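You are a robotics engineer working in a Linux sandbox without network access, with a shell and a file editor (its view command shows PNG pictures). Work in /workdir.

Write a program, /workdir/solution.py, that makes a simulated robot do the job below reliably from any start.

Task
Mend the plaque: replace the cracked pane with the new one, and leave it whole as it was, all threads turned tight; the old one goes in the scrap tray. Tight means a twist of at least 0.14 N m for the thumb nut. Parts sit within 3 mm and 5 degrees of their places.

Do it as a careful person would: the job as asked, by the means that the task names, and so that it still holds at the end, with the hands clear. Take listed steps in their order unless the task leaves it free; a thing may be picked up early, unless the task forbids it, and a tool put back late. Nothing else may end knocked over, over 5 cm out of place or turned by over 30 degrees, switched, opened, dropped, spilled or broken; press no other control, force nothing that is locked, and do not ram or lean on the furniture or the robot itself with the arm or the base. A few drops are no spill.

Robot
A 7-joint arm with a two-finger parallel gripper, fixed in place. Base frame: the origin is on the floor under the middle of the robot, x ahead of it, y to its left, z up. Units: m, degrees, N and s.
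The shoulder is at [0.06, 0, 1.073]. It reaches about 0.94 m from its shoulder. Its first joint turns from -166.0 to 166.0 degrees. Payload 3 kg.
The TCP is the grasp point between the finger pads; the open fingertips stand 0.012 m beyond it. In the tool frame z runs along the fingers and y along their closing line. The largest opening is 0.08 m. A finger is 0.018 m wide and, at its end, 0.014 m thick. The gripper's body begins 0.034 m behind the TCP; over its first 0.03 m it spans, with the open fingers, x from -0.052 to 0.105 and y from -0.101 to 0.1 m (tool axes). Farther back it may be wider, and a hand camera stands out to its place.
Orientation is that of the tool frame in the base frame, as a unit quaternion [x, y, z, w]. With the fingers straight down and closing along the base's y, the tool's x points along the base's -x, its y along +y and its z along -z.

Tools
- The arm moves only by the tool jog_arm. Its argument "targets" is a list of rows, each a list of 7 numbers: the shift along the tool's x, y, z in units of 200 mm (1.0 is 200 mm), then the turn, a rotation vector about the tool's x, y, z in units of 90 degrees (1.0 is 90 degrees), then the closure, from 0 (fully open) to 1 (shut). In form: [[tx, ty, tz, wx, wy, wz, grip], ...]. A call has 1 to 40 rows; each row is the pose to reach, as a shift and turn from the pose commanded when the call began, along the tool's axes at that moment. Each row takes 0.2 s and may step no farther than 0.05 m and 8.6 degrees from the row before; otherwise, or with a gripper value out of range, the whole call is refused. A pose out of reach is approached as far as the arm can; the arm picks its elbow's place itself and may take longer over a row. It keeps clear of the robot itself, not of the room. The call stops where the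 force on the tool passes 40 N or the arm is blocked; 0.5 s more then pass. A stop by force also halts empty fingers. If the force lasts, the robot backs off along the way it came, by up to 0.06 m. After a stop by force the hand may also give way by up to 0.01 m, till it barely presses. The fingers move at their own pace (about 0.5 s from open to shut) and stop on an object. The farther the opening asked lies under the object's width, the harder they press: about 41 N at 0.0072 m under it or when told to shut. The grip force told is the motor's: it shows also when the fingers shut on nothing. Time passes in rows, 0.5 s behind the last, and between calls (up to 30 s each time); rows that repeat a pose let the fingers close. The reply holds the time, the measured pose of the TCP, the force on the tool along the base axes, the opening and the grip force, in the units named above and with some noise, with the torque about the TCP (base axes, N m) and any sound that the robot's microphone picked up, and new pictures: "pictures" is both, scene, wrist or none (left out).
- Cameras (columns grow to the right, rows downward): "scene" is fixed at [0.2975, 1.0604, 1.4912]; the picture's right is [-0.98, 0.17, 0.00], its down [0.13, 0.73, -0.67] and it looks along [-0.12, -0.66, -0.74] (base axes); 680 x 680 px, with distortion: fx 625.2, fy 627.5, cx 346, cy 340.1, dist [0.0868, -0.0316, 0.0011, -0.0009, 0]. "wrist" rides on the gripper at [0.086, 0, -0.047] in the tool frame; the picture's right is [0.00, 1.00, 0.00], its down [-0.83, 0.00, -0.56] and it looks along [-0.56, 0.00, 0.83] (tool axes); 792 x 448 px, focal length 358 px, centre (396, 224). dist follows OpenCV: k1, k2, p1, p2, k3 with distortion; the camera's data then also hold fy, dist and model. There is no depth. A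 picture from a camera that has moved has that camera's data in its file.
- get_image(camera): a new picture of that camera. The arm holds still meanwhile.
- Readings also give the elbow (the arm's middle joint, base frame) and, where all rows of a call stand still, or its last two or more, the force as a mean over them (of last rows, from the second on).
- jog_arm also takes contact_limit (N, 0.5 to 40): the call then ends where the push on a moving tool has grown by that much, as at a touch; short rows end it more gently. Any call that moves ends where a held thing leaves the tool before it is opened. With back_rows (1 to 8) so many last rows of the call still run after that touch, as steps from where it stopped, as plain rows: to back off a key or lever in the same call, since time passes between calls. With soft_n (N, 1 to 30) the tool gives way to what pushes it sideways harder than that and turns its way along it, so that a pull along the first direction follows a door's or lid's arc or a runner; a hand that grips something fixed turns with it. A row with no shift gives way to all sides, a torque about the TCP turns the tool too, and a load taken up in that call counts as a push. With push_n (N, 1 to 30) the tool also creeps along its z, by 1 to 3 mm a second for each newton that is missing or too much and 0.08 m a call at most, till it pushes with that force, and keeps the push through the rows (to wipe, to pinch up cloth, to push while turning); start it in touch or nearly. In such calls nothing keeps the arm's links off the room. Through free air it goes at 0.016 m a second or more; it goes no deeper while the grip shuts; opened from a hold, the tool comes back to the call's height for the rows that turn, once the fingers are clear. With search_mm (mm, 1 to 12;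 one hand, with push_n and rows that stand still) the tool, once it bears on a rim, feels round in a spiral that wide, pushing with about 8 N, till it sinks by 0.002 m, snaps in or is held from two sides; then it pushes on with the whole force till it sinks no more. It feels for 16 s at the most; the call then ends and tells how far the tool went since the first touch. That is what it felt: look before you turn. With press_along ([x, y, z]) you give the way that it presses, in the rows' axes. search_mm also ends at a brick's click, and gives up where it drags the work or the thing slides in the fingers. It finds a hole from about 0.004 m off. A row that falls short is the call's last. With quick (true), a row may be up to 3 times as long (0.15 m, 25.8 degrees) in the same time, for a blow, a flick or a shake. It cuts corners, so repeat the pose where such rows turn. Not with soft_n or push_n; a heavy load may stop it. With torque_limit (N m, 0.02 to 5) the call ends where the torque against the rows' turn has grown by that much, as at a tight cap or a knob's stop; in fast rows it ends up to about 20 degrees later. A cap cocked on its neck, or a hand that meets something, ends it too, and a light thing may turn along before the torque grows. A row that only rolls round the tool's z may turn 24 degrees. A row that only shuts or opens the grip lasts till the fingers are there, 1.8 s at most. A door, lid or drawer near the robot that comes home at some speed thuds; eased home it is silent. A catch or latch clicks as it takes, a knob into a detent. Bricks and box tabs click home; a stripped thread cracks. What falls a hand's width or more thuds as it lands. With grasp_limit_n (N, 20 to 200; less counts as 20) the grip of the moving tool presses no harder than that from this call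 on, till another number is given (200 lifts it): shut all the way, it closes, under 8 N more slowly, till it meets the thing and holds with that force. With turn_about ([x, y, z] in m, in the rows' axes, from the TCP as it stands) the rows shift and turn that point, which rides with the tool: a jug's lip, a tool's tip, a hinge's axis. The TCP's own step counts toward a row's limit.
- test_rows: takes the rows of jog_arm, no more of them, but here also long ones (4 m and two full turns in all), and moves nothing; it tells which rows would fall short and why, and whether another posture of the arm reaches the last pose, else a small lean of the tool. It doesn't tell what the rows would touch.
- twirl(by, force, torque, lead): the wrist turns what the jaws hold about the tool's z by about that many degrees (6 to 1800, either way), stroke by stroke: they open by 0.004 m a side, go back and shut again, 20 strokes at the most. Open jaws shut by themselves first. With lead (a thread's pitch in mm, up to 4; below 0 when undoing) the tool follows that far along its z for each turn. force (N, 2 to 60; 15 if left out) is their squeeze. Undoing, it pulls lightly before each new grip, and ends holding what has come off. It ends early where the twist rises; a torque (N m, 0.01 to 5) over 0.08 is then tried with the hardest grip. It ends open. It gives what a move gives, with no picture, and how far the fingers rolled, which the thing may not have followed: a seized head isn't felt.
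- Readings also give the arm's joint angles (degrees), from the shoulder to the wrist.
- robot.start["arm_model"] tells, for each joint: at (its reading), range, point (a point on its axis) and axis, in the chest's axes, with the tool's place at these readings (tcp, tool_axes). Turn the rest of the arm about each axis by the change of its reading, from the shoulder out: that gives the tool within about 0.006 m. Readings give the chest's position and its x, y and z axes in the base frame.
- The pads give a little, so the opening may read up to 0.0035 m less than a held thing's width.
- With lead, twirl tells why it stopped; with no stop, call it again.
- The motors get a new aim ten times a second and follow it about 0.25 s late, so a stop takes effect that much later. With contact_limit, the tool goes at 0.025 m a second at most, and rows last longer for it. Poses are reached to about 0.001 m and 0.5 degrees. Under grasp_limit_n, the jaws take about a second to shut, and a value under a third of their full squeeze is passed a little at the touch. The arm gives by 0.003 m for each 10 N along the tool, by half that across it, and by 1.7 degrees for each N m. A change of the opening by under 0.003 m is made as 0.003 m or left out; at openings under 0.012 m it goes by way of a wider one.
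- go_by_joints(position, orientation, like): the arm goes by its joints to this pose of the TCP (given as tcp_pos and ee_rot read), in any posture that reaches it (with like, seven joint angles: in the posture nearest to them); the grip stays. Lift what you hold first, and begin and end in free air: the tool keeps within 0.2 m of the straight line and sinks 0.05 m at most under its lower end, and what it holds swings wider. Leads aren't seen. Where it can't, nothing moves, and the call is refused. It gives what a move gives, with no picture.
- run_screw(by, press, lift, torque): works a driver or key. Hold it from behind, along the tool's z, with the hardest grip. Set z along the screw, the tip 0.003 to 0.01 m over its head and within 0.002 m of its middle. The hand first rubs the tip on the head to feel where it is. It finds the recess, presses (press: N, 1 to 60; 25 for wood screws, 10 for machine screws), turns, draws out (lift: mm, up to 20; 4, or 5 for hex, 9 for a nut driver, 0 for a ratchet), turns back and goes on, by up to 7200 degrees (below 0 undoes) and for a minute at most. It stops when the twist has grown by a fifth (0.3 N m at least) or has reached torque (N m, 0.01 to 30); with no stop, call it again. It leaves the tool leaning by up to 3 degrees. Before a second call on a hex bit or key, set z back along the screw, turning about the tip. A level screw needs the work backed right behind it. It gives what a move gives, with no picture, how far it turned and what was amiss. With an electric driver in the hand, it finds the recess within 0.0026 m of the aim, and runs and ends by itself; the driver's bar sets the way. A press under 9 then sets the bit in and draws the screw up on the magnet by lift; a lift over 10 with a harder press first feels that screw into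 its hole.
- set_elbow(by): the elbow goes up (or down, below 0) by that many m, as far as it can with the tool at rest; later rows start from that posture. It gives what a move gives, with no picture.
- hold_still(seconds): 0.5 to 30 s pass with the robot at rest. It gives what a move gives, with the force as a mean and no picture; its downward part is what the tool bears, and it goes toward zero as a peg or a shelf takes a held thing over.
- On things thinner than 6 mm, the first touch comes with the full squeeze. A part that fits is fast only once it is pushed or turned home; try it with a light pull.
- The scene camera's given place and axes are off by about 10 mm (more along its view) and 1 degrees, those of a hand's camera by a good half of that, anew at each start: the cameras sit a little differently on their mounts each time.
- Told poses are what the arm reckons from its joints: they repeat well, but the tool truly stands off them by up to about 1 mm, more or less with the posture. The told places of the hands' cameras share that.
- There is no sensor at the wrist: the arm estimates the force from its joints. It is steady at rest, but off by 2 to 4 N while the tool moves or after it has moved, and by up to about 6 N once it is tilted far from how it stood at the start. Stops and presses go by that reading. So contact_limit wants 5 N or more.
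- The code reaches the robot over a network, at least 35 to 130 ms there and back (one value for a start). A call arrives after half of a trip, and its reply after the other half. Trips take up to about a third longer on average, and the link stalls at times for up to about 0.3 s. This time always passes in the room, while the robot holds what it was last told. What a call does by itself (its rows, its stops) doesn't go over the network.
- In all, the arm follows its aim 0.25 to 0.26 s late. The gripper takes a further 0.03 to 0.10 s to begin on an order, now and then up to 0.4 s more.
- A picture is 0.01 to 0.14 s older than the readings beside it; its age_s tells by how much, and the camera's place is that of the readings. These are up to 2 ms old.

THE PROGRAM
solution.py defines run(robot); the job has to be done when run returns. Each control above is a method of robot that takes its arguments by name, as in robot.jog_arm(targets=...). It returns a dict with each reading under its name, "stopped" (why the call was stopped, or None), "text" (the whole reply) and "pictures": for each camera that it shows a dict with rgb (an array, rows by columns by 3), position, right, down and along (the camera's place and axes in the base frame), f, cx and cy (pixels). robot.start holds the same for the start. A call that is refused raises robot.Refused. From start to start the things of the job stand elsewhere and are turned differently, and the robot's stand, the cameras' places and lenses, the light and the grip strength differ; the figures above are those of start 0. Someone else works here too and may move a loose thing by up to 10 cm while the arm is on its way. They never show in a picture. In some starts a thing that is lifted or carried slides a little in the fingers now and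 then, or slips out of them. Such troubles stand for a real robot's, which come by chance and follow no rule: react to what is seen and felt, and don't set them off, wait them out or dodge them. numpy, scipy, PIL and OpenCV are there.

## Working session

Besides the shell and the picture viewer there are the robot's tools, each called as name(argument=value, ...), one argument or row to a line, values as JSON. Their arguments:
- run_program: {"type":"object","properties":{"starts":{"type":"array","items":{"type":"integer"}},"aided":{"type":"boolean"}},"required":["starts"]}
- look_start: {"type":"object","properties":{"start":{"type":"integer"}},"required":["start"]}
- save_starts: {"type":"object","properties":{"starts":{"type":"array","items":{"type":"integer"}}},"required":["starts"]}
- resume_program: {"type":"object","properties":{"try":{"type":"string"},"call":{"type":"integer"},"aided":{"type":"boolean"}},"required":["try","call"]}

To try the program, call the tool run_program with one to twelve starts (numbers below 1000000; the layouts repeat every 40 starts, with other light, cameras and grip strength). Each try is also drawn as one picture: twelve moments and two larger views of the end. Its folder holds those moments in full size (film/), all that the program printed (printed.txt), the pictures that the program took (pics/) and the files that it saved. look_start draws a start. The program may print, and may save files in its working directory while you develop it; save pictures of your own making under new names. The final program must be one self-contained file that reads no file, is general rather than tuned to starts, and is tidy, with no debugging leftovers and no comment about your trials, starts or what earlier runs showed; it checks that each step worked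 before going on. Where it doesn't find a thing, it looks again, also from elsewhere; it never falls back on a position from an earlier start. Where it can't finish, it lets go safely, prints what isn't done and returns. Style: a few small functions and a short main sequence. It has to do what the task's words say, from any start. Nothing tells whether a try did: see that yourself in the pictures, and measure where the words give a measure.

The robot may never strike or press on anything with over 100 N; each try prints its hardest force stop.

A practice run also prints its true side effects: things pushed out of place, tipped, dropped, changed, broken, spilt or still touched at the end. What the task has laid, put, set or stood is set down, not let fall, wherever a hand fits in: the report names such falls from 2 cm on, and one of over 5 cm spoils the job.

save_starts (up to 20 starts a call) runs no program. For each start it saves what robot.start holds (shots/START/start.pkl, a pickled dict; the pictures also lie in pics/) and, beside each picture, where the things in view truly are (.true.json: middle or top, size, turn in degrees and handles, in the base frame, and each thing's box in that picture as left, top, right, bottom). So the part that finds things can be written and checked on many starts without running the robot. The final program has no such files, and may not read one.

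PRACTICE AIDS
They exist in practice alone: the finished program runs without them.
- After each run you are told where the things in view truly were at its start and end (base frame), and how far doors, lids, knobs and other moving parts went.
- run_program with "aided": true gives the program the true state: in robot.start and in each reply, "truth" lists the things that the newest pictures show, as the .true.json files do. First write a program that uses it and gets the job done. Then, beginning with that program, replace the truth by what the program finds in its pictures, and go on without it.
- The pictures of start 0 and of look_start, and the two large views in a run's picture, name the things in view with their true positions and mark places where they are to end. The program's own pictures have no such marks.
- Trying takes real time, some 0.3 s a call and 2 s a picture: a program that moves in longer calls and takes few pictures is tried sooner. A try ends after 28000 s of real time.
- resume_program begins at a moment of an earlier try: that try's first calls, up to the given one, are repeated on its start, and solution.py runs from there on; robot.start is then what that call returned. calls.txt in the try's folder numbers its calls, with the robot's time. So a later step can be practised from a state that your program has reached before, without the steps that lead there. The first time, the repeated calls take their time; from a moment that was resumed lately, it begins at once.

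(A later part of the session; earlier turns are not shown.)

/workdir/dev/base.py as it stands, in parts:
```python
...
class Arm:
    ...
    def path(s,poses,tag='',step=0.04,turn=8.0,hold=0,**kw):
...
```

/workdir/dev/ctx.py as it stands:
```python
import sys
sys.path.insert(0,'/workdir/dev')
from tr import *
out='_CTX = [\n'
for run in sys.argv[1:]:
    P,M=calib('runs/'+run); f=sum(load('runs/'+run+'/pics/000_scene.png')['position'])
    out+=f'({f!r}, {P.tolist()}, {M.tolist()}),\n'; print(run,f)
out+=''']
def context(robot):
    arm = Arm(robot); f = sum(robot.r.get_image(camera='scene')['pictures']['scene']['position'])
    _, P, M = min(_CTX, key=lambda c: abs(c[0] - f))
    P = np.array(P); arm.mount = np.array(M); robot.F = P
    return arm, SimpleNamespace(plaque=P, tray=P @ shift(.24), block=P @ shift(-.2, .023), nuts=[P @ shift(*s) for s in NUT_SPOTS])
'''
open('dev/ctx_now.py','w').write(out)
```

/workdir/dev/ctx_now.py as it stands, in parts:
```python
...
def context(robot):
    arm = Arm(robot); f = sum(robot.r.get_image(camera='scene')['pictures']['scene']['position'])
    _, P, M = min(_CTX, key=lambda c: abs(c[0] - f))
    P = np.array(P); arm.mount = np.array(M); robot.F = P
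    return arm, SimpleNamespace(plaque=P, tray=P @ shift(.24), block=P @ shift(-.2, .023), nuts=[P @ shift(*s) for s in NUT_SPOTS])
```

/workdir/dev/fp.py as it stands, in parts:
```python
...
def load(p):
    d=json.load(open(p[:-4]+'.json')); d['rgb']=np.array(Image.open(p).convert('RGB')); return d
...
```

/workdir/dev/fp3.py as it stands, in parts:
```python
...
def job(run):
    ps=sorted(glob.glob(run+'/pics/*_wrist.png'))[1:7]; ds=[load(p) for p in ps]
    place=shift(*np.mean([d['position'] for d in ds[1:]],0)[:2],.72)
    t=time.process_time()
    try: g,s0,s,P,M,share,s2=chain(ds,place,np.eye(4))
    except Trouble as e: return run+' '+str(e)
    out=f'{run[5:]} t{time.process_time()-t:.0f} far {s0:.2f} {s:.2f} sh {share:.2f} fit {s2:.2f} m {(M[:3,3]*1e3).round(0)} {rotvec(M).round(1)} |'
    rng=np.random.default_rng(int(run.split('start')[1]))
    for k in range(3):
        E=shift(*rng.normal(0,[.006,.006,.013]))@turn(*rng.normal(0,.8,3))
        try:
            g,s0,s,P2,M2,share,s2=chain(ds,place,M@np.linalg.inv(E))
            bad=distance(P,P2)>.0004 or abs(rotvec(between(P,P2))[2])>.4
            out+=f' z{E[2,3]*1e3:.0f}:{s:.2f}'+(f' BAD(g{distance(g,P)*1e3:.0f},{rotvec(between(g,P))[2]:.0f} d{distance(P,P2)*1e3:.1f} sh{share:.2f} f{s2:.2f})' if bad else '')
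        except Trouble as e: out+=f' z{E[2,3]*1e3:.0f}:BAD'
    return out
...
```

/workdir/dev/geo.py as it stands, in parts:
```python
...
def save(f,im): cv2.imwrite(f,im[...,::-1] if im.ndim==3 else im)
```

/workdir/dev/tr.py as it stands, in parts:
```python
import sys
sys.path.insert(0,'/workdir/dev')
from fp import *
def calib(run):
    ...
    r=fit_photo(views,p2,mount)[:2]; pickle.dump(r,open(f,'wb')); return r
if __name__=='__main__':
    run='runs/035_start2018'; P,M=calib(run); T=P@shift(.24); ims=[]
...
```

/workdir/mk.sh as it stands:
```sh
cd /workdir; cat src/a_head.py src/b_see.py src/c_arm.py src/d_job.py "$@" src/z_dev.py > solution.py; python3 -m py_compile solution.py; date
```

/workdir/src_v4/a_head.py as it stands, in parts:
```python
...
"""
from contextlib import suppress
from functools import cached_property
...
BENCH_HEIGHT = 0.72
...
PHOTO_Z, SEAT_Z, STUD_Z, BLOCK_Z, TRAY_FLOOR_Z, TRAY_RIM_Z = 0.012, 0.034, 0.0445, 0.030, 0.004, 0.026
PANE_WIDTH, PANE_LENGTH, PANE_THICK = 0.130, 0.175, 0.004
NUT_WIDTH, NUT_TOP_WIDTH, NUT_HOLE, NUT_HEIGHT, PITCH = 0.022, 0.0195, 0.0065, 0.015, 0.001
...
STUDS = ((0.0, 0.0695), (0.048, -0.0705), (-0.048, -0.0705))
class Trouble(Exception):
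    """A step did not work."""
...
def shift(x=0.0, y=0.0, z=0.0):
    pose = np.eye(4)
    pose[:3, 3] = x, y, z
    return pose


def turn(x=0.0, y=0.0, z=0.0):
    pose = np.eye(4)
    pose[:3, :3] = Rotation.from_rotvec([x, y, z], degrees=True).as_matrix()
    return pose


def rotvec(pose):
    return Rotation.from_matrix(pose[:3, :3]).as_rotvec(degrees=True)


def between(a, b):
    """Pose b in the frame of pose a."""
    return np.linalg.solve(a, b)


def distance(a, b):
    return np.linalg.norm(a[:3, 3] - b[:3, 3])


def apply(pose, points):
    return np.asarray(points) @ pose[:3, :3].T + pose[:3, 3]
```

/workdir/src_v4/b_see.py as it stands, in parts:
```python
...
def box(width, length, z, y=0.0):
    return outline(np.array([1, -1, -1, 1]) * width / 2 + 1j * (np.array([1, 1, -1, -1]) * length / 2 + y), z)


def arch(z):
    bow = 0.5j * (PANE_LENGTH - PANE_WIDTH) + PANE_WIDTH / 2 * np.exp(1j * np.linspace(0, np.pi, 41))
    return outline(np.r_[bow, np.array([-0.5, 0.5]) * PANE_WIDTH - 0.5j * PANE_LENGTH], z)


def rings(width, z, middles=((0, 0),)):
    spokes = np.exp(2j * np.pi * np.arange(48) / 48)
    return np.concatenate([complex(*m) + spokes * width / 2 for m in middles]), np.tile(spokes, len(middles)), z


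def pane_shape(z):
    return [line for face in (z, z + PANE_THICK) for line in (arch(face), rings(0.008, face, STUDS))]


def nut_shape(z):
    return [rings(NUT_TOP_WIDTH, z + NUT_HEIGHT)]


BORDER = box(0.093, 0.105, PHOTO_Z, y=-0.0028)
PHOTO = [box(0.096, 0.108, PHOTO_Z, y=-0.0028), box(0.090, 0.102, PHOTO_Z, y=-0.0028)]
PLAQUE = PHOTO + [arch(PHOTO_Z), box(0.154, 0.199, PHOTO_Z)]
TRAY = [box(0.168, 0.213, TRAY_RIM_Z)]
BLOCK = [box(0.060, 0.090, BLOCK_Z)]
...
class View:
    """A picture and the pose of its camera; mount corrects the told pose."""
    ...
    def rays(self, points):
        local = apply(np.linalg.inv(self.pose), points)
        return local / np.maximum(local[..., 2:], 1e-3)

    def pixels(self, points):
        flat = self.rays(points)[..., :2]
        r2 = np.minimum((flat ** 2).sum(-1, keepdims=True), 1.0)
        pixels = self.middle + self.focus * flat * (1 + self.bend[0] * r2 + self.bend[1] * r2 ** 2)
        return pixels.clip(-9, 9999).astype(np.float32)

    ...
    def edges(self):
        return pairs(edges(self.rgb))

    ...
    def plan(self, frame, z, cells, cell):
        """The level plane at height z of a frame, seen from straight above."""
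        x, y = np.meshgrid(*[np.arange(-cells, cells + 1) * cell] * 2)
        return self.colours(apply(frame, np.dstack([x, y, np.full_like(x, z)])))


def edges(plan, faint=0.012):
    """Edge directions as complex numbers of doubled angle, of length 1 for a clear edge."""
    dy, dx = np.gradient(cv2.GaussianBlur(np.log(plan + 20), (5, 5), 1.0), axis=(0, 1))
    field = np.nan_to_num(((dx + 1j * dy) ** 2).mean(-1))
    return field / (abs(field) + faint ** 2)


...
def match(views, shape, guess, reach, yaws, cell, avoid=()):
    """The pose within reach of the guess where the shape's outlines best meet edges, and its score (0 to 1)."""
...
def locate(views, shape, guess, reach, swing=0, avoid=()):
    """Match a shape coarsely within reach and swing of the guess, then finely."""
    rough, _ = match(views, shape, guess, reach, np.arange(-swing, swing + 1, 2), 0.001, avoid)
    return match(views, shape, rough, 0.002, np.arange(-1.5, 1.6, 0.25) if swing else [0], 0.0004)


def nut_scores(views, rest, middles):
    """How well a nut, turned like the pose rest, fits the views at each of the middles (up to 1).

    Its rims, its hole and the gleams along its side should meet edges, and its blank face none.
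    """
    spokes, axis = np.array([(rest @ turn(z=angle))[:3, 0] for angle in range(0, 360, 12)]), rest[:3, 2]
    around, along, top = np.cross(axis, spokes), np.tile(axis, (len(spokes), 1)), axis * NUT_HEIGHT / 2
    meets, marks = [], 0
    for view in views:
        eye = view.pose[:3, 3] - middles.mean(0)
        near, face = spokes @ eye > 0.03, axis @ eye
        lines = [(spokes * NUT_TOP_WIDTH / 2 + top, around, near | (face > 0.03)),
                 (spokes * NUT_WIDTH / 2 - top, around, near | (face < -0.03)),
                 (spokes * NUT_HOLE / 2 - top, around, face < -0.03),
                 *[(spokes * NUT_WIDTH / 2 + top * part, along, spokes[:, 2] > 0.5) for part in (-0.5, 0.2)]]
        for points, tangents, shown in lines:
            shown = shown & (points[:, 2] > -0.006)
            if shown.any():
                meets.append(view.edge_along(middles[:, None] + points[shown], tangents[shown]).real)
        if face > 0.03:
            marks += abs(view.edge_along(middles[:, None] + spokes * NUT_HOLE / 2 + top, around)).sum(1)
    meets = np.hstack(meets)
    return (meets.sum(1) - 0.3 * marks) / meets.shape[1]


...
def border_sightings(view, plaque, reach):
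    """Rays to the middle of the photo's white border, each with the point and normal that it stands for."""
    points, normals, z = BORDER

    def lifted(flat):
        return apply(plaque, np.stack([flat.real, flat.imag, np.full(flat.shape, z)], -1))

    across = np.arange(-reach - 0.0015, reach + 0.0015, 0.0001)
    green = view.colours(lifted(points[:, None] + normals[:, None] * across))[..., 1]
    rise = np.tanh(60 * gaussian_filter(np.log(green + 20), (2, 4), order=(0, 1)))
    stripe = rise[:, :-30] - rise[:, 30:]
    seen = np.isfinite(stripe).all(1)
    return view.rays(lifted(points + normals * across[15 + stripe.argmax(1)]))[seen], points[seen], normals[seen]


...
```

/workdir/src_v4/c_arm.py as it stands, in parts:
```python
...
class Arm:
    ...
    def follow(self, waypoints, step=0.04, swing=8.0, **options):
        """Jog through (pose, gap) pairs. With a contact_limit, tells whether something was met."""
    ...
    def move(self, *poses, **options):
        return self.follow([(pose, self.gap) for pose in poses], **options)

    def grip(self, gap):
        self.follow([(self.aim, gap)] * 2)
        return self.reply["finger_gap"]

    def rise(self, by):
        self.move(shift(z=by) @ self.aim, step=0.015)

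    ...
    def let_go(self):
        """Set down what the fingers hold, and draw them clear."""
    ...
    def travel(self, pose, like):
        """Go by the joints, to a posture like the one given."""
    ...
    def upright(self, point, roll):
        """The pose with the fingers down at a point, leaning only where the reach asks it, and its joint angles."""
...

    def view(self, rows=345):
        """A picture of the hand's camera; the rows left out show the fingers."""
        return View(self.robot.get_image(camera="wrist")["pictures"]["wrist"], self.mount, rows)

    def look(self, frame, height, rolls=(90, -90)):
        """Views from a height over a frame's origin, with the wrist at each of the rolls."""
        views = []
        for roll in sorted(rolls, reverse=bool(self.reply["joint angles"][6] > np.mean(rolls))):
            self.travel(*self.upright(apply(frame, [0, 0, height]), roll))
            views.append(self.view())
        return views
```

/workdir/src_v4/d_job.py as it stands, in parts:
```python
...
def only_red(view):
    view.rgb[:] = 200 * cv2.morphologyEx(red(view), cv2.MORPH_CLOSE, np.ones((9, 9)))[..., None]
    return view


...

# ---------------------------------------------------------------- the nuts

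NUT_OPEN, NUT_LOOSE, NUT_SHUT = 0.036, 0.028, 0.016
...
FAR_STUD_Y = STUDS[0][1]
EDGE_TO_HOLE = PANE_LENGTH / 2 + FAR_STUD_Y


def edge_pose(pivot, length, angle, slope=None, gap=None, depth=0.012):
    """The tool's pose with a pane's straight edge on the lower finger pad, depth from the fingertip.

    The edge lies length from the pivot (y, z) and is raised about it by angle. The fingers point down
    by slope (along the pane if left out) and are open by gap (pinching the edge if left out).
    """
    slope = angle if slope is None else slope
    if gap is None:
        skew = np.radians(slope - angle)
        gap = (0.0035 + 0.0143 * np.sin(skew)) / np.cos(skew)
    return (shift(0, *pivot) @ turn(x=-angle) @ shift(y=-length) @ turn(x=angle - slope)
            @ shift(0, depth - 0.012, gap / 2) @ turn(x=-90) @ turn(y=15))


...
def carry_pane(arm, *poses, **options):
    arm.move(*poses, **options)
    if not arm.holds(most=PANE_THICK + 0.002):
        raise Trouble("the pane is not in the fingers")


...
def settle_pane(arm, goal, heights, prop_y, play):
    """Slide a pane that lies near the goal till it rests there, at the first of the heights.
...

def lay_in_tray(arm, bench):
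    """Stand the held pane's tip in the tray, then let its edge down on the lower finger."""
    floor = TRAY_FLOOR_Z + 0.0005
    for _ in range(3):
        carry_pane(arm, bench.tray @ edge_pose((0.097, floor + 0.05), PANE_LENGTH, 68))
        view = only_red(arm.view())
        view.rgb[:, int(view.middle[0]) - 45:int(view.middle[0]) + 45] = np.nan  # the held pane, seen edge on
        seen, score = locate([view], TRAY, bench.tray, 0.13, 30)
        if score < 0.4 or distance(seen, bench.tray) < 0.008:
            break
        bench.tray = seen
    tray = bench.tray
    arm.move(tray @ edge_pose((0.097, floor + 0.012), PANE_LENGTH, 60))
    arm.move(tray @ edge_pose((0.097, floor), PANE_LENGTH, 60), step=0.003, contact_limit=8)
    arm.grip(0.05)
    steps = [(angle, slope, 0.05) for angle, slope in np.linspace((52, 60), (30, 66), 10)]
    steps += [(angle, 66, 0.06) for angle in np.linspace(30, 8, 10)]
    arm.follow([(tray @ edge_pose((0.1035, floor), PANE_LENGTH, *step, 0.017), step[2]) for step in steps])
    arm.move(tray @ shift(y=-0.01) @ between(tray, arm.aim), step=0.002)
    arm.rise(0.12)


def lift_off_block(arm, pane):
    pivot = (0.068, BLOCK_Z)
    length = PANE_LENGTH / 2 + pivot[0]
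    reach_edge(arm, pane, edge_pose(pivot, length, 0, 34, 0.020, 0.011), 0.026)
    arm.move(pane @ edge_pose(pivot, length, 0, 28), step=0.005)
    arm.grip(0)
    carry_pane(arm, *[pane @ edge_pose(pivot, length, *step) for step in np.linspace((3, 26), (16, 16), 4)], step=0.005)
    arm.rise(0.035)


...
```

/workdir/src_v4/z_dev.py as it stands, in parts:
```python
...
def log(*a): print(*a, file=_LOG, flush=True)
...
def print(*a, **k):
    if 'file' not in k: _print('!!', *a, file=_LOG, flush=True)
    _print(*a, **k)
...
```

```bash
cd /workdir && grep -h "^{" runs/03[678]*/log.txt; ls runs/036*/*.pkl | tr '\n' ' '; python - <<'EOF'
import pickle,glob,numpy as np
from PIL import Image
rows=[]
for r in ('036','037','038'):
    fs=sorted(glob.glob(f'/workdir/runs/{r}*/0*.pkl'))
    rows.append(np.hstack([pickle.load(open(f,'rb'))['rgb'] for f in (fs[-1],fs[-2])]))
Image.fromarray(np.vstack(rows)).save('/workdir/pics/drops.jpg',quality=90)
EOF
```

```text
{'name': 'new pane', 'centre': [0.368, 0.637, 0.756], 'size': [0.13, 0.175, 0.004], 'yaw': -45.0, 'tilt': 0, 'foot_top_z': [0.754, 0.758]}
{'name': 'cracked pane', 'centre': [0.534, 0.543, 0.745], 'size': [0.13, 0.175, 0.004], 'yaw': -15.0, 'tilt': 8, 'foot_top_z': [0.728, 0.761]}
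{'name': 'cracked pane', 'centre': [0.413, 0.625, 0.745], 'size': [0.13, 0.175, 0.004], 'yaw': -54.0, 'tilt': 21, 'foot_top_z': [0.72, 0.77]}
runs/036_start1046/002.pkl runs/036_start1046/004.pkl runs/036_start1046/006.pkl runs/036_start1046/008.pkl runs/036_start1046/009.pkl runs/036_start1046/011.pkl runs/036_start1046/013.pkl runs/036_start1046/015.pkl runs/036_start1046/017.pkl 
```

View /workdir/pics/drops.jpg

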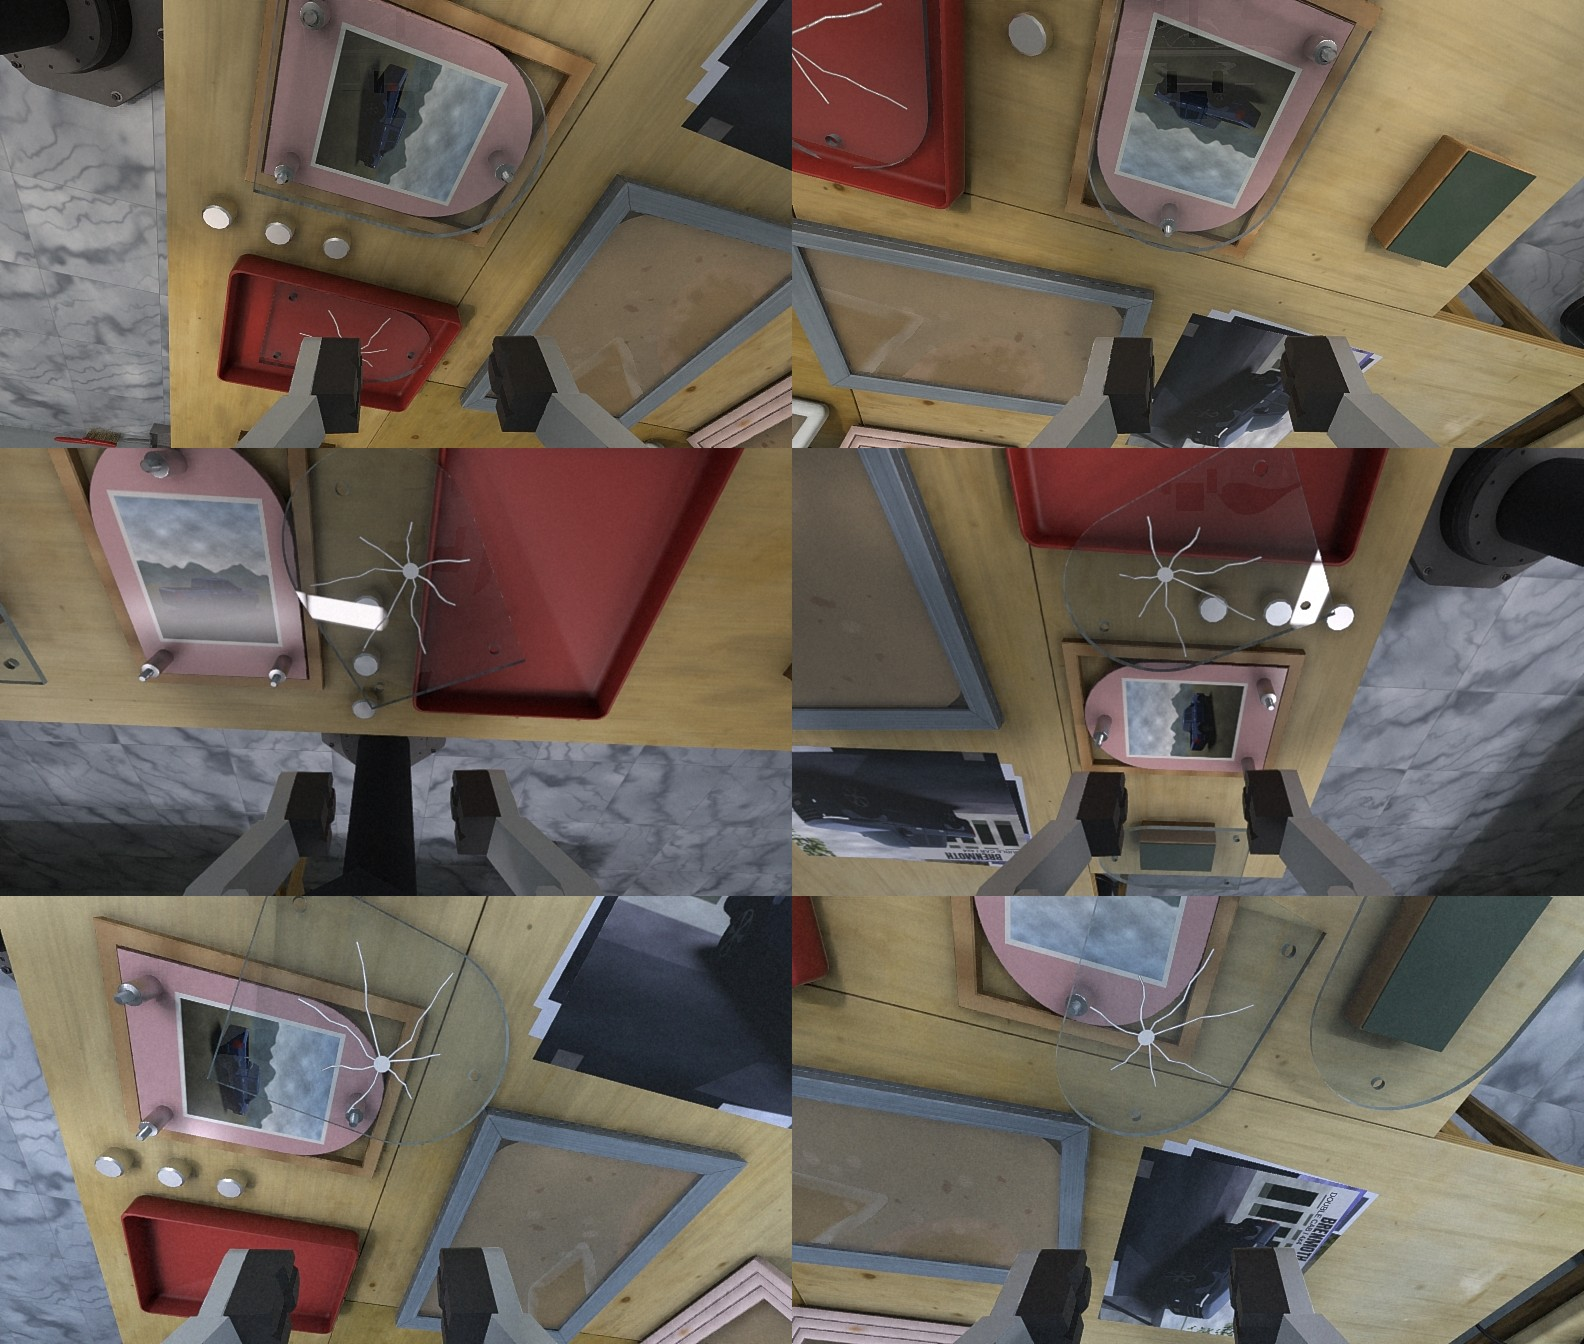

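```bash
cd /workdir && cat > dev/pf.py <<'EOF'
import sys, time
sys.path.insert(0,'/workdir/dev')
from tr import *
from numpy.lib.stride_tricks import sliding_window_view

def lifted(frame, line):
    flat, _, z = line
    return apply(frame, np.c_[flat.real, flat.imag, np.full(len(flat), z)])

def match_tilted(views, line, guess, reach, turns, cell):
    """Like match, for an outline that may be shifted by reach (x, y, z) and turned by any of the turns."""
    points, tangents = lifted(np.eye(4), line), lifted(np.eye(4), (line[1] * 1j, None, 0))
    size = (np.max([abs(apply(t, points)).max(0) for t in turns], 0) / cell).astype(int) + 1
    span = (np.array(reach) / cell).astype(int)
    wide, high = (size + span)[:2].max(), size[2] + span[2]
    field = np.array([np.mean([edges(view.plan(guess, z * cell, wide, cell)) for view in views], 0)
                      for z in range(-high, high + 1)], np.complex64).T.copy()
    windows = sliding_window_view(field, 2 * span + 1)
    finds = []
    for t in turns:
        at = np.round(apply(t, points) / cell).astype(int) + [wide, wide, high] - span
        slants = -np.exp(-2j * np.angle(apply(t, tangents) @ [1, 1j, 0])).astype(np.complex64)
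        scores = np.tensordot(slants, windows[tuple(at.T)], 1).real / len(points)
        best = np.unravel_index(scores.argmax(), scores.shape)
        finds.append((guess @ shift(*(best - span) * cell) @ t, scores[best]))
    return sorted(finds, key=lambda f: -f[1])

def thin(line, k): return line[0][::k], line[1][::k], line[2]
def turns(tilts, yaws): return [turn(x, y) @ turn(z=z) for x, y, z in product(tilts, tilts, yaws) if np.hypot(x, y) < 1.15 * max(tilts)]
def hide(view, pts, r=3):
    for px in view.pixels(pts): cv2.circle(view.rgb, px.round().astype(int).tolist(), r, (np.nan,) * 3, -1)
def desc(F, p):
    w = between(F, p); return f"{(w[:3,3]*1e3).round(0)} rv{rotvec(w).round(0)} t{np.degrees(np.arccos(w[2,2])):.0f}"
def find(views, guess, F):
    t = time.process_time()
    fs = match_tilted(views, thin(arch(0), 8), guess @ shift(z=0.025), (0.1, 0.1, 0.023), turns(range(-30, 31, 6), range(-48, 49, 3)), 0.0025)
    seen = []
    for p, s in fs:
        if all(distance(p, q) > .012 for q in seen):
            seen.append(p)
            p2, s2 = match_tilted(views, thin(arch(0), 3), p, (0.006,) * 3, turns(np.arange(-6, 6.1, 1.5), np.arange(-3, 3.1, 1)), 0.001)[0]
            print('   ', desc(F, p), f'{s:.2f} ->', desc(F, p2), f'{s2:.2f}', f'{match(views, pane_shape(-0.002), p2, .002, [0], .0004)[1]:.2f}')
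            if len(seen) > 3: break
    print('    time', round(time.process_time() - t))
if __name__ == '__main__':
    for r, src in (('037', '035_start2014'), ('038', '035_start2023')):
        P, M = calib('runs/' + src)
        ds = [pickle.load(open(f, 'rb')) for f in sorted(glob.glob(f'runs/{r}*/0*.pkl'))]
        T = [t for t in ds[4]['truth'] if t['name'] == 'cracked pane'][0]
        print(r, (apply(np.linalg.inv(P), T['centre']) * 1e3).round(0), T['yaw'] + 45, T['tilt'])
        for part in (ds[:4], ds[5:]):
          for mask in (0, 1):
            views = [View(d, M, 345) for d in part]
            if mask:
                known = [(P, l) for l in PLAQUE + [box(.134, .179, PHOTO_Z)]] + [(P @ shift(.24), TRAY[0]), (P @ shift(-.2), arch(.032)), (P @ shift(-.2, .023), BLOCK[0])]
                for v in views: hide(v, np.vstack([lifted(*k) for k in known]))
            g = P @ shift(*apply(np.linalg.inv(P), part[0]['tcp'])[:2])
            print('  mask', mask); find(views, g, P)
EOF
python dev/pf.py
```

```text
Still running in the background as job /tmp/bash_jobs.1000/5ba9574bc098 (pid 8246).
```

```bash
cat /tmp/bash_jobs.1000/5ba9574bc098/stdout; kill -- -$(cat /tmp/bash_jobs.1000/5ba9574bc098/pid); sleep 1; cd /workdir; cat > dev/bench1.py <<'EOF'
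import numpy as np, time
from numpy.lib.stride_tricks import sliding_window_view
f=np.random.rand(170,170,60).astype(np.complex64); w=sliding_window_view(f,(81,81,19))
at=np.random.randint(0,40,(70,3)); s=np.ones(70,np.complex64)
t=time.time(); 
for _ in range(10): np.tensordot(s,w[tuple(at.T)],1)
print((time.time()-t)/10)
f=np.random.randint(-100,100,(16,60,170,170)).astype(np.int16); w=sliding_window_view(f,(9,81,81),(1,2,3))
at=np.c_[np.random.randint(0,16,70),at]
t=time.time(); 
for _ in range(100): r=sum(w[tuple(a)] for a in at.tolist())
print((time.time()-t)/100)
t=time.time(); 
for _ in range(100): r=w[tuple(at.T)].sum(0,dtype=np.int16)
print((time.time()-t)/100)
EOF
python dev/bench1.py
```

```text
0.03106398582458496
0.000993802547454834
0.0014668011665344238
```

```bash
cd /workdir && python - <<'EOF'
s=open('dev/pf.py').read()
a=s.index('def match_tilted'); b=s.index('def thin')
s=s[:a]+'''def match_tilted(views, line, guess, reach, turns, cell):
    """Like match, for an outline that may be shifted by reach (x, y, z) and turned by any of the turns."""
    points, normals = lifted(np.eye(4), line), lifted(np.eye(4), (line[1], None, 0))
    size = (np.max([abs(apply(t, points)).max(0) for t in turns], 0) / cell).astype(int) + 1
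    span = (np.array(reach) / cell).astype(int)
    wide, high = (size + span)[:2].max(), size[2] + span[2]
    field = np.array([np.mean([edges(view.plan(guess, z * cell, wide, cell)) for view in views], 0)
                      for z in range(-high, high + 1)])
    layers = np.array([100 * (field * np.exp(-2j * np.pi * k / 18)).real for k in range(18)], np.int16)
    windows = sliding_window_view(layers, 2 * span[::-1] + 1, (1, 2, 3))
    finds = []
    for t in turns:
        x, y, z = (np.round(apply(t, points) / cell).astype(int) + [wide, wide, high] - span).T
        k = np.round(np.angle(apply(t, normals) @ [1, 1j, 0]) * 18 / np.pi).astype(int) % 18
        scores = windows[k, z, y, x].sum(0, np.int16).T
        best = np.unravel_index(scores.argmax(), scores.shape)
        finds.append((guess @ shift(*(best - span) * cell) @ t, scores[best] / len(points) / 100))
    return sorted(finds, key=lambda f: -f[1])

'''+s[b:]
s=s.replace("guess @ shift(z=0.025), (0.1, 0.1, 0.023)","guess @ shift(z=0.022), (0.1, 0.1, 0.018)")
open('dev/pf.py','w').write(s)
EOF
timeout 500 python -u dev/pf.py
```

```text
037 [134.   2.  25.] 30.0 8
  mask 0
    [ 0.  0. 12.] rv[ 0.  0. -0.] t0 0.67 -> [-1.  0. 10.] rv[ 0.  0. -0.] t0 0.73 0.45
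    [-7. 13. 15.] rv[-13. -11.   9.] t17 0.55 -> [-3.  7. 15.] rv[-9. -6.  7.] t11 0.50 0.24
    [10.  8. 15.] rv[-13.  23.  -6.] t27 0.55 -> [ 8.  7. 12.] rv[-11.  17.  -6.] t20 0.49 0.27
    [ 0.  0. 24.] rv[ 0. 18.  3.] t18 0.53 -> [ 0.  0. 22.] rv[-1. 12.  0.] t12 0.50 0.32
    time 15
  mask 1
    [135.   3.  29.] rv[-2. -6. 30.] t6 0.31 -> [132.   2.  27.] rv[-2. -9. 30.] t9 0.43 0.31
    [80. 90. 12.] rv[-6. -0. -6.] t6 0.26 -> [84. 90.  8.] rv[-8. -3. -8.] t8 0.21 0.09
    [158. -55.  29.] rv[ 6. -0. -0.] t6 0.25 -> [162. -59.  25.] rv[ 4. -3.  3.] t5 0.20 0.10
    [135. -10.  37.] rv[12. -3. 33.] t12 0.25 -> [133.  -3.  32.] rv[ 6. -7. 32.] t9 0.33 0.21
    time 13
  mask 0
    [134.   3.  27.] rv[ -3. -12.  30.] t12 0.55 -> [132.   2.  28.] rv[ -2. -10.  30.] t10 0.65 0.44
    [217.   8.  37.] rv[ -0. -18.   3.] t18 0.51 -> [217.   3.  43.] rv[  0. -18.  -0.] t18 0.47 0.27
    [217.  15.  27.] rv[-12. -12.   3.] t17 0.49 -> [219.  10.  34.] rv[-11. -10.   4.] t15 0.39 0.19
    [217.  -7.  37.] rv[ 16. -20.  12.] t25 0.46 -> [220.  -3.  40.] rv[ 10. -19.   8.] t21 0.42 0.23
    time 15
  mask 1
    [232.   8.  24.] rv[-0. -6.  3.] t6 0.41 -> [230.   4.  30.] rv[  3. -10.   3.] t11 0.32 0.13
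    [134.   3.  27.] rv[ -3. -12.  30.] t12 0.39 -> [135.   2.  28.] rv[-3. -7. 30.] t7 0.49 0.37
    [232.  -5.  20.] rv[  5. -12.   6.] t13 0.37 -> [233.   1.  26.] rv[  6. -12.   4.] t13 0.31 0.12
    [229.  -2.  32.] rv[12. -1.  9.] t12 0.35 -> [230.  -2.  34.] rv[10. -7.  7.] t12 0.31 0.14
    time 13
038 [-60.  73.  25.] -9.0 21
  mask 0
    [-3. -0. 12.] rv[ 0. -0. -0.] t0 0.64 -> [-2.  1. 11.] rv[ 0. -0. -0.] t0 0.68 0.40
    [ 5. 10. 10.] rv[-12.  12.  -3.] t17 0.53 -> [ 3.  5. 11.] rv[-6.  9. -0.] t11 0.52 0.30
    [10. -3. 15.] rv[-0. 24. -0.] t24 0.53 -> [ 9. -1. 14.] rv[-1. 18.  0.] t18 0.41 0.18
    [-5. 17. 12.] rv[-19.  -4.  12.] t19 0.49 -> [-2. 14. 12.] rv[-13.  -2.   9.] t13 0.45 0.20
    time 12
  mask 1
    [80. 82. 20.] rv[-6. -0. -3.] t6 0.28 -> [77. 80. 18.] rv[-2. -5.  0.] t5 0.22 0.10
    [72. 65. 37.] rv[ -7.   5. -12.] t8 0.27 -> [67. 61. 44.] rv[ -2.   2. -10.] t3 0.24 0.12
    [90. 65. 39.] rv[-7. 24. -6.] t25 0.27 -> [85. 65. 41.] rv[-6. 21. -5.] t21 0.24 0.10
    [92. 92.  5.] rv[-0.  6. -3.] t6 0.27 -> [95. 87.  4.] rv[-0.  6. -1.] t6 0.22 0.10
    time 12
  mask 0
    [ 0. -1. 10.] rv[ 0. -0. -0.] t0 0.60 -> [-1. -0. 11.] rv[ 0. -0. -0.] t0 0.62 0.37
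    [ 0. 11. 10.] rv[-12.   0.   3.] t12 0.47 -> [-0.  5.  9.] rv[-6. -1.  0.] t6 0.50 0.27
    [ 8.  6. 20.] rv[-6. 18. -0.] t19 0.43 -> [ 5.  4. 18.] rv[-3. 14.  1.] t14 0.36 0.19
    [ 0. 24.  5.] rv[ 6. 12. -3.] t13 0.43 -> [ 1. 18.  8.] rv[12.  9. -3.] t15 0.41 0.22
    time 12
  mask 1
    [-62.  71.  27.] rv[  1. -18.  -9.] t18 0.37 -> [-61.  74.  27.] rv[ -2. -21.  -8.] t21 0.54 0.34
    [-65.  84.  27.] rv[-11. -24.  -3.] t27 0.33 -> [-61.  79.  25.] rv[ -8. -23.  -5.] t24 0.43 0.24
    [-57.  96.  22.] rv[-26. -22.   9.] t34 0.30 -> [-57.  99.  22.] rv[-24. -18.   5.] t30 0.28 0.14
    [-60.  79.  12.] rv[-6. -6. -6.] t8 0.30 -> [-55.  82.  18.] rv[ -4. -12.  -8.] t13 0.35 0.19
    time 12
```

```bash
cd /workdir && python - <<'EOF'
p='src/a_head.py'; s=open(p).read()
s=s.replace("import numpy as np\n","import numpy as np\nfrom numpy.lib.stride_tricks import sliding_window_view\n")
open(p,'w').write(s)

p='src/b_see.py'; s=open(p).read()
s=s.replace('''def nut_shape(z):
    return [rings(NUT_TOP_WIDTH, z + NUT_HEIGHT)]
''','''def nut_shape(z):
    return [rings(NUT_TOP_WIDTH, z + NUT_HEIGHT)]


def lifted(frame, flat, z):
    """The points x + iy at height z of a frame, in space."""
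    return apply(frame, np.stack([flat.real, flat.imag, np.full(flat.shape, z)], -1))
''')
s=s.replace('''    points, normals, z = BORDER

    def lifted(flat):
        return apply(plaque, np.stack([flat.real, flat.imag, np.full(flat.shape, z)], -1))

''','''    points, normals, z = BORDER
''')
s=s.replace("lifted(points[:, None] + normals[:, None] * across)","lifted(plaque, points[:, None] + normals[:, None] * across, z)")
s=s.replace("    return view.rays(lifted(points + normals * across[15 + stripe.argmax(1)]))[seen], points[seen], normals[seen]",
"    middles = lifted(plaque, points + normals * across[15 + stripe.argmax(1)], z)\n    return view.rays(middles)[seen], points[seen], normals[seen]")
s=s.replace('''def nut_scores(''','''def match_tilted_pane(views, guess, reach, tilts, yaws, cell):
    """For each tilt and yaw, where within reach (x, y, z) of the guess a pane best meets edges; the best first."""
    points, normals = (values[::int(cell / 0.00032)] for values in arch(0)[:2])
    turns = [turn(x, y) @ turn(z=yaw) for x, y, yaw in product(tilts, tilts, yaws)]
    span = (np.array(reach) / cell).astype(int)
    _, wide, high = (np.max([abs(lifted(pose, points, 0)) for pose in turns], (0, 1)) / cell).astype(int) + 2 + span
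    field = np.array([np.mean([edges(view.plan(guess, z * cell, wide, cell)) for view in views], 0)
                      for z in range(-high, high + 1)])
    layers = np.array([100 * (field * np.exp(-2j * np.pi * k / 18)).real for k in range(18)], np.int16)
    windows, finds = sliding_window_view(layers, 2 * span[::-1] + 1, (1, 2, 3)), []
    for pose in turns:
        x, y, z = (np.round(lifted(pose, points, 0) / cell).astype(int) + [wide, wide, high] - span).T
        slants = np.round(np.angle(lifted(pose, normals, 0) @ [1, 1j, 0]) * 18 / np.pi).astype(int) % 18
        scores = windows[slants, z, y, x].sum(0, np.int16).T
        best = np.unravel_index(scores.argmax(), scores.shape)
        finds.append((guess @ shift(*(best - span) * cell) @ pose, scores[best] / len(points) / 100))
    return sorted(finds, key=lambda find: -find[1])


def locate_fallen_pane(views, guess, known):
    """The pose of the middle of a pane that may lean on something, and its score. Known outlines are left out."""
    for view in views:
        for pixel in view.pixels(known).round().astype(int).tolist():
            cv2.circle(view.rgb, pixel, 3, (np.nan,) * 3, -1)
    rough = match_tilted_pane(views, guess @ shift(z=0.025), (0.1, 0.1, 0.021), range(-30, 31, 6), range(-48, 49, 3),
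                              0.0025)
    finds = []
    while rough and len(finds) < 5:
        pose = rough[0][0]
        finds.append(match_tilted_pane(views, pose, [0.006] * 3, np.arange(-6, 7, 1.5), range(-3, 4), 0.001)[0])
        rough = [find for find in rough if distance(find[0], pose) > 0.02]
    return max(finds, key=lambda find: find[1])


def nut_scores(''')
open(p,'w').write(s)

p='src/c_arm.py'; s=open(p).read()
s=s.replace('''    def view(self, rows=345):''','''    def posture(self, pose):
        """Joint angles like those for a pose in which the fingers point steeply down."""
        down, angles = self.upright(pose[:3, 3], -45)
        return angles[:6] + [np.angle(complex(*between(down, pose)[:2, 0]), deg=True) - 45]

    def view(self, rows=345):''')
open(p,'w').write(s)

p='src/d_job.py'; s=open(p).read()
s=s.replace('''# ---------------------------------------------------------------- the nuts
''','''def known_outlines(bench, nuts):
    """Points along the outlines of the things whose places are known."""
    things = [(bench.plaque, PLAQUE + [box(0.134, 0.179, PHOTO_Z), rings(0.014, SEAT_Z, STUDS), rings(NUT_HOLE, STUD_Z, STUDS)]), (bench.tray, TRAY),
              (bench.block, BLOCK), (bench.other_pane, [arch(PANE_THICK / 2)])]
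    things += [(nut, [rings(NUT_WIDTH, NUT_HEIGHT)]) for nut in nuts]
    return np.vstack([lifted(frame, flat, z) for frame, shape in things for flat, _, z in shape])


def room(pose, boxes, points):
    """How far the points keep from boxes (middle and half size) that ride with the tool."""
    local = apply(np.linalg.inv(pose), points)
    return min((abs(local - middle) - half).max(1).min() for middle, half in boxes)


# ---------------------------------------------------------------- the nuts
''')
s=s.replace('''def edge_pose(pivot, length, angle, slope=None, gap=None, depth=0.012):''','''def edge_pose(pivot, length, angle, slope=None, gap=None, depth=0.012, hold=STRAIGHT_EDGE):''')
s=s.replace('''    return (shift(0, *pivot) @ turn(x=-angle) @ shift(y=-length) @ turn(x=angle - slope)
            @ shift(0, depth - 0.012, gap / 2) @ turn(x=-90) @ turn(y=15))''','''    edge = turn(z=hold.side) @ shift(hold.offset, *pivot) @ turn(x=-angle) @ shift(y=-length)
    return (edge @ turn(x=angle - slope) @ shift(0, depth - 0.012, gap / 2)
            @ turn(x=-90) @ turn(z=180 * (hold.side > 0)) @ turn(y=15))''')
s=s.replace('''EDGE_TO_HOLE = PANE_LENGTH / 2 + FAR_STUD_Y
''','''EDGE_TO_HOLE = PANE_LENGTH / 2 + FAR_STUD_Y
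# Where a pane is held: the turn from its straight edge to the edge held, the offset along it, the pane's size across.
Hold = namedtuple("Hold", "side offset size")
STRAIGHT_EDGE = Hold(0, 0.0, PANE_LENGTH)
HOLDS = [Hold(side, offset - 0.008 * np.sign(side), PANE_WIDTH if side else PANE_LENGTH)
         for side in (0, 90, -90) for offset in (0, 0.015, -0.015, 0.03, -0.03)]
WIDE_HAND = [((0, y, -0.011), (0.009, 0.007, 0.023)) for y in (-0.047, 0.047)] + [((0, 0, -0.064), (0.035, 0.101, 0.03))]
''')
a=s.index('def lay_in_tray('); b=s.index('def lift_off_block(')
s=s[:a]+'''def follow_tray(arm, bench):
    """Bring the held pane over the tray, and see whether the tray still stands there."""
    for _ in range(3):
        carry_pane(arm, bench.tray @ edge_pose((0.04, 0.057), PANE_LENGTH, 68))
        view = only_red(arm.view())
        view.rgb[:, int(view.middle[0]) - 80:int(view.middle[0]) + 80] = np.nan  # the held pane, seen edge on
        seen, score = locate([view], TRAY, bench.tray, 0.13, 30)
        if score < max(0.35, 1.25 * locate([view], TRAY, bench.tray, 0.005, 2)[1]):
            return
        bench.tray = seen


def lay_in_tray(arm, tray, hold=STRAIGHT_EDGE):
    """Stand the held pane by the tray's wall, then let its edge down on the lower finger."""
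    def pose(from_wall, height, *angles):
        pivot = (hold.size / 2 + 0.016 - from_wall, TRAY_FLOOR_Z + 0.0005 + height)
        return tray @ edge_pose(pivot, hold.size, *angles, hold=hold)

    carry_pane(arm, pose(0.0065, 0.05, 60), pose(0.0065, 0.012, 60))
    arm.move(pose(0.0065, 0, 60), step=0.003, contact_limit=8)
    arm.grip(0.05)
    steps = [(angle, slope, 0.05) for angle, slope in np.linspace((60 - 1.4 / hold.size, 60), (30, 66), 10)]
    steps += [(angle, 66, 0.06) for angle in np.linspace(30, 1.4 / hold.size, 10)]
    arm.follow([(pose(0, 0, *step, 0.017), step[2]) for step in steps])
    arm.move(pose(0.01, 0, *steps[-1], 0.017), step=0.002)
    arm.rise(0.12)


def lay_on_block(arm, block, hold):
    def pose(height, *angles):
        return block @ edge_pose((0.03, BLOCK_Z + height), hold.size / 2 + 0.03, *angles, hold=hold)

    carry_pane(arm, pose(0.07, 50), pose(0.015, 45))
    arm.move(*[pose(0, *step) for step in np.linspace((42, 45), (14, 55), 8)], step=0.004, contact_limit=20)
    arm.grip(0.06)
    arm.move(arm.aim @ shift(z=-0.025), step=0.005)
    arm.rise(0.1)


def hook_poses(pane, hold, slope, depth):
    """The tool's poses to put the lower finger under a fallen pane's edge, raise it, pinch it and stand it up."""
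    side = pane @ turn(z=hold.side)
    edge = apply(side, [hold.offset, -hold.size / 2, -PANE_THICK / 2])
    foot = max(lifted(pane, arch(0)[0], -PANE_THICK / 2)[:, 2].min(), BENCH_HEIGHT)
    angle = np.degrees(np.arcsin((edge[2] - foot) / hold.size))
    frame = (shift(*edge) @ turn(z=np.angle(complex(*side[:2, 0]), deg=True)) @ turn(x=-angle)
             @ shift(-hold.offset, hold.size) @ turn(x=angle) @ turn(z=-hold.side))
    raised = max(angle + 5, np.degrees(np.arcsin(0.08 / hold.size)))

    def pose(*angles):
        return frame @ edge_pose((0, 0), hold.size, *angles, hold=hold)

    outside = frame @ edge_pose((-0.015, 0), hold.size, angle, slope, 0.08, depth, hold)
    raising = [pose(*step) for step in np.linspace((angle, slope, 0.08, depth), (raised, 52, 0.08, 0.018), 12)]
    shutting = [(pose(raised, 52, gap, 0.018), gap) for gap in np.linspace(0.08, 0.02, 13)]
    standing = [pose(angle, 52, None, 0.018) for angle in np.linspace(raised, 52, 5)]
    return outside, raising, shutting, standing


def lift_fallen_pane(arm, bench, pane):
    x, y = np.mgrid[-0.35:0.35:0.003, -0.16:0.25:0.003].reshape(2, -1)
    ground = apply(bench.plaque, np.c_[x, y, np.where((abs(x) < 0.078) & (abs(y) < 0.1), PHOTO_Z, 0.002)])
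    points = np.vstack([ground, known_outlines(bench, bench.nuts)])
    choices = []
    for hold, (slope, depth) in product(HOLDS, ((45, 0.011), (55, 0.01), (65, 0.009), (65, 0.006))):
        outside, raising, _, _ = way = hook_poses(pane, hold, slope, depth)
        clear = min(room(pose, WIDE_HAND, points) for pose in (outside, raising[0]))
        merit = min(clear, 0.012) - abs(hold.offset + 0.008 * np.sign(hold.side)) / 3 - slope / 2000 + depth
        choices.append(((min(clear, 0.001), merit), hold, way, slope, depth, clear))
    _, hold, (outside, raising, shutting, standing), *more = max(choices, key=lambda choice: choice[0])
    log('## hold', hold, more)
    arm.travel(shift(z=0.09) @ outside, arm.posture(outside))
    arm.grip(0.08)
    arm.move(shift(z=0.025) @ outside, step=0.02)
    if arm.move(outside, step=0.003, contact_limit=8):
        raise Trouble("the hand met something on the way to the pane")
    arm.move(*raising, step=0.004)
    arm.follow(shutting + [(standing[0], 0)])
    arm.grip(0)
    carry_pane(arm, *standing, shift(z=0.06) @ standing[-1], step=0.01)
    return hold


'''+s[b:]
open(p,'w').write(s)
p='src/a_head.py'; s=open(p).read()
s=s.replace("from contextlib","from collections import namedtuple\nfrom contextlib")
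open(p,'w').write(s)
EOF
cat > dev/e12.py <<'EOF'
def true_pane(arm, bench, name, extra=True):
    x = between(bench.plaque, arm.pose)[0, 3]
    R = (90, 0, -90, -180)
    log('## set off')
    arm.look(bench.plaque @ shift(x, .04), 0.2, R)
    t = [t for t in arm.robot.get_image(camera='wrist')['truth'] if t['name'] == name][0]
    c = apply(np.linalg.inv(bench.plaque), t['centre'])
    views = arm.look(bench.plaque @ shift(*c[:2]), 0.2, R)
    for view in views:
        for pixel in view.pixels(known_outlines(bench, bench.nuts)).round().astype(int).tolist():
            cv2.circle(view.rgb, pixel, 3, (np.nan,) * 3, -1)
    g = shift(*t['centre']) @ turn(z=t['yaw'])
    fs = match_tilted_pane(views, g, [.0021] * 3, range(-40, 41, 2), (-4, -2, 0, 2, 4), .001)
    p, s = [f for f in fs if abs(np.degrees(np.arccos(f[0][2, 2])) - t['tilt']) < 2][0]
    log('## true', (c * 1e3).round(), t['yaw'] + 45, t['tilt'], rotvec(between(bench.plaque, p)).round(), round(s, 2))
    pickle.dump((p, bench, arm.mount), open(f'true{arm.robot.n:03d}.pkl', 'wb'))
    return p
def fetch(arm, bench):
    pane = settle_pane(arm, bench.block @ shift(y=-0.023), [BLOCK_Z], 0.009, 0.008)
    if pane is None: raise Trouble('not on block')
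    lift_off_block(arm, pane)
def drop(arm, bench, x, angle, y):
    if angle > 20:
        arm.move(bench.plaque @ shift(-.2) @ edge_pose((0.087, 0.057), PANE_LENGTH, angle))
    arm.move(bench.plaque @ shift(x, y) @ edge_pose((0.087, 0.057), PANE_LENGTH, angle))
    arm.grip(.012 if angle > 45 else .04); arm.move(arm.aim @ shift(z=-.03)); arm.let_go()
def run(robot):
    arm, bench = context(robot)
    bench.other_pane = bench.plaque @ shift(.24, .023, .004); bench.tray = bench.plaque @ shift(.24, .006)
    for spec in DROPS:
        log('#### drop', spec)
        fetch(arm, bench); drop(arm, bench, *spec)
        for _ in range(3):
            try:
                pane = true_pane(arm, bench, 'new pane')
                if pane[2, 2] > .998 and abs(pane[2, 3] - .752) < .003: break
                lay_on_block(arm, bench.block, lift_fallen_pane(arm, bench, pane))
                t = [t for t in arm.robot.get_image(camera='wrist')['truth'] if t['name'] == 'new pane']
                if t and t[0]['tilt'] == 0: break
            except (Trouble, robot.Refused) as e:
                log('!!', e); arm.let_go()
EOF
echo "DROPS=[(-.05,18,.02),(0,50,0),(.13,68,0)]" > dev/drops.py; awk 'NR>=123 && NR<=138' runs/035_start2019/calls.txt | tr '\n' ' '; ./mk.sh dev/ctx_now.py dev/drops.py dev/e12.py
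```

```text
123 432.0 s go_by_joints 124 432.1 s get_image 125 437.8 s go_by_joints 126 437.9 s get_image 127 438.8 s go_by_joints 128 438.8 s get_image 129 443.8 s go_by_joints 130 443.9 s get_image 131 448.2 s go_by_joints 132 448.3 s get_image 133 453.3 s go_by_joints 134 453.4 s get_image 135 454.8 s go_by_joints 136 454.9 s get_image 137 459.9 s go_by_joints 138 460.0 s get_image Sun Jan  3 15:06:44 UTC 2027
```

resume_program(
  try="035_start2019",
  call=146,
  aided=true,
)

```text
start 2019: the program ran to its end; ended at 515 s after 21 calls; force stops 1, the hardest at 40 N; side effects: none; picture: runs/039_start2019/film.png
truly, at the start (base frame, m): new pane middle [0.262, 0.742, 0.752], turned -45.0 degrees; thumb nut middle [0.32, 0.585, 0.765], turned -45.0 degrees; thumb nut middle [0.387, 0.518, 0.765], turned -45.0 degrees; thumb nut middle [0.452, 0.65, 0.765], turned -45.0 degrees; cracked pane middle [0.403, 0.601, 0.756], turned -45.0 degrees; scrap top [0.573, 0.431, 0.724], turned -45.0 degrees
truly, at the end (base frame, m): new pane middle [0.26, 0.742, 0.752], turned -45.0 degrees; thumb nut middle [0.438, 0.471, 0.727], turned -105.0 degrees; thumb nut middle [0.403, 0.438, 0.727], turned -99.0 degrees; thumb nut middle [0.471, 0.506, 0.727], turned -102.0 degrees; cracked pane middle [0.59, 0.446, 0.726], turned -44.0 degrees; scrap top [0.577, 0.435, 0.724], turned -45.0 degrees; arched plaque middle [0.403, 0.601, 0.742], turned -45.0 degrees; silver pickup picture middle [0.489, 0.947, 0.72], its own corners [[0.328, 0.94, 0.72], [0.454, 0.79, 0.72], [0.649, 0.954, 0.72], [0.524, 1.103, 0.72]], 100% lying open; purple brochure page middle [0.511, 0.952, 0.72], its own corners [[0.472, 0.781, 0.72], [0.686,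 0.977, 0.72], [0.551, 1.124, 0.72], [0.337, 0.928, 0.721]], 100% lying open; black pickup picture middle [0.523, 0.957, 0.721], its own corners [[0.492, 0.777, 0.72], [0.702, 0.987, 0.72], [0.553, 1.136, 0.72], [0.343, 0.926, 0.721]], 100% lying open
: stopped in row 3: the force on the tool passed its limit at 40 N (the readings are from after the stop); the commanded pose is now the measured one
```

```bash
cd /workdir && cat > dev/pl.sh <<'EOF'
d=$(ls -d runs/$1*|tail -1); grep -v "PIC\|travel<look\|## locate\|## set\|let_go\|slide_pane\|lift_off_block\|<drop\| drop " $d/log.txt | sed 's/ Tz [-0-9.]*//; s/  */ /g; s/N([^)]*)//g; s/PL([^)]*)//; s/lift_fallen_pane/LF/; s/ jog_ t[0-9]*//' | grep -v ">> *$" | cut -c1-170
EOF
sh dev/pl.sh 039
```

```text
 >> NEW(-200.3,-25.4,32 y-0 t0 h4)    OLD(241.8,21.8,6 y1 t0 h4) 
 >> TR(240.4,4.9,13 y-0 t0 h26)
 >> NEW(-200.9,-0.6,32 y-0 t0 h4)
Traceback (most recent call last):
 File "solution.py", line 1115, in run
 try: _run(SPY)
 ~~~~^^^^^
 File "solution.py", line 1032, in run
 fetch(arm, bench); drop(arm, bench, *spec)
 ~~~~~^^^^^^^^^^^^
 File "solution.py", line 1021, in fetch
 reach_edge(arm, pane, edge_pose(pivot, length, 0, 34, 0.020, 0.011), 0.026)
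 ~~~~~~~~~~^^^^^^^^^^^^^^^^^^^^^^^^^^^^^^^^^^^^^^^^^^^^^^^^^^^^^^^^^^^^^^^^^
 File "solution.py", line 771, in reach_edge
 arm.move(pane @ pose, step=0.005)
 ~~~~~~~~^^^^^^^^^^^^^^^^^^^^^^^^^
 File "solution.py", line 361, in move
 return self.follow([(pose, self.gap) for pose in poses], **options)
 ~~~~~~~~~~~^^^^^^^^^^^^^^^^^^^^^^^^^^^^^^^^^^^^^^^^^^^^^^^^^
 File "solution.py", line 356, in follow
 raise Trouble(stop or "a pose is out of reach")
<run_path>.Trouble: stopped in row 3: the force on the tool passed its limit at 40 N (the readings are from after the stop); the commanded pose is now the measured one

!! : stopped in row 3: the force on the tool passed its limit at 40 N (the readings are from after the stop); the commanded pose is now the measured one
```

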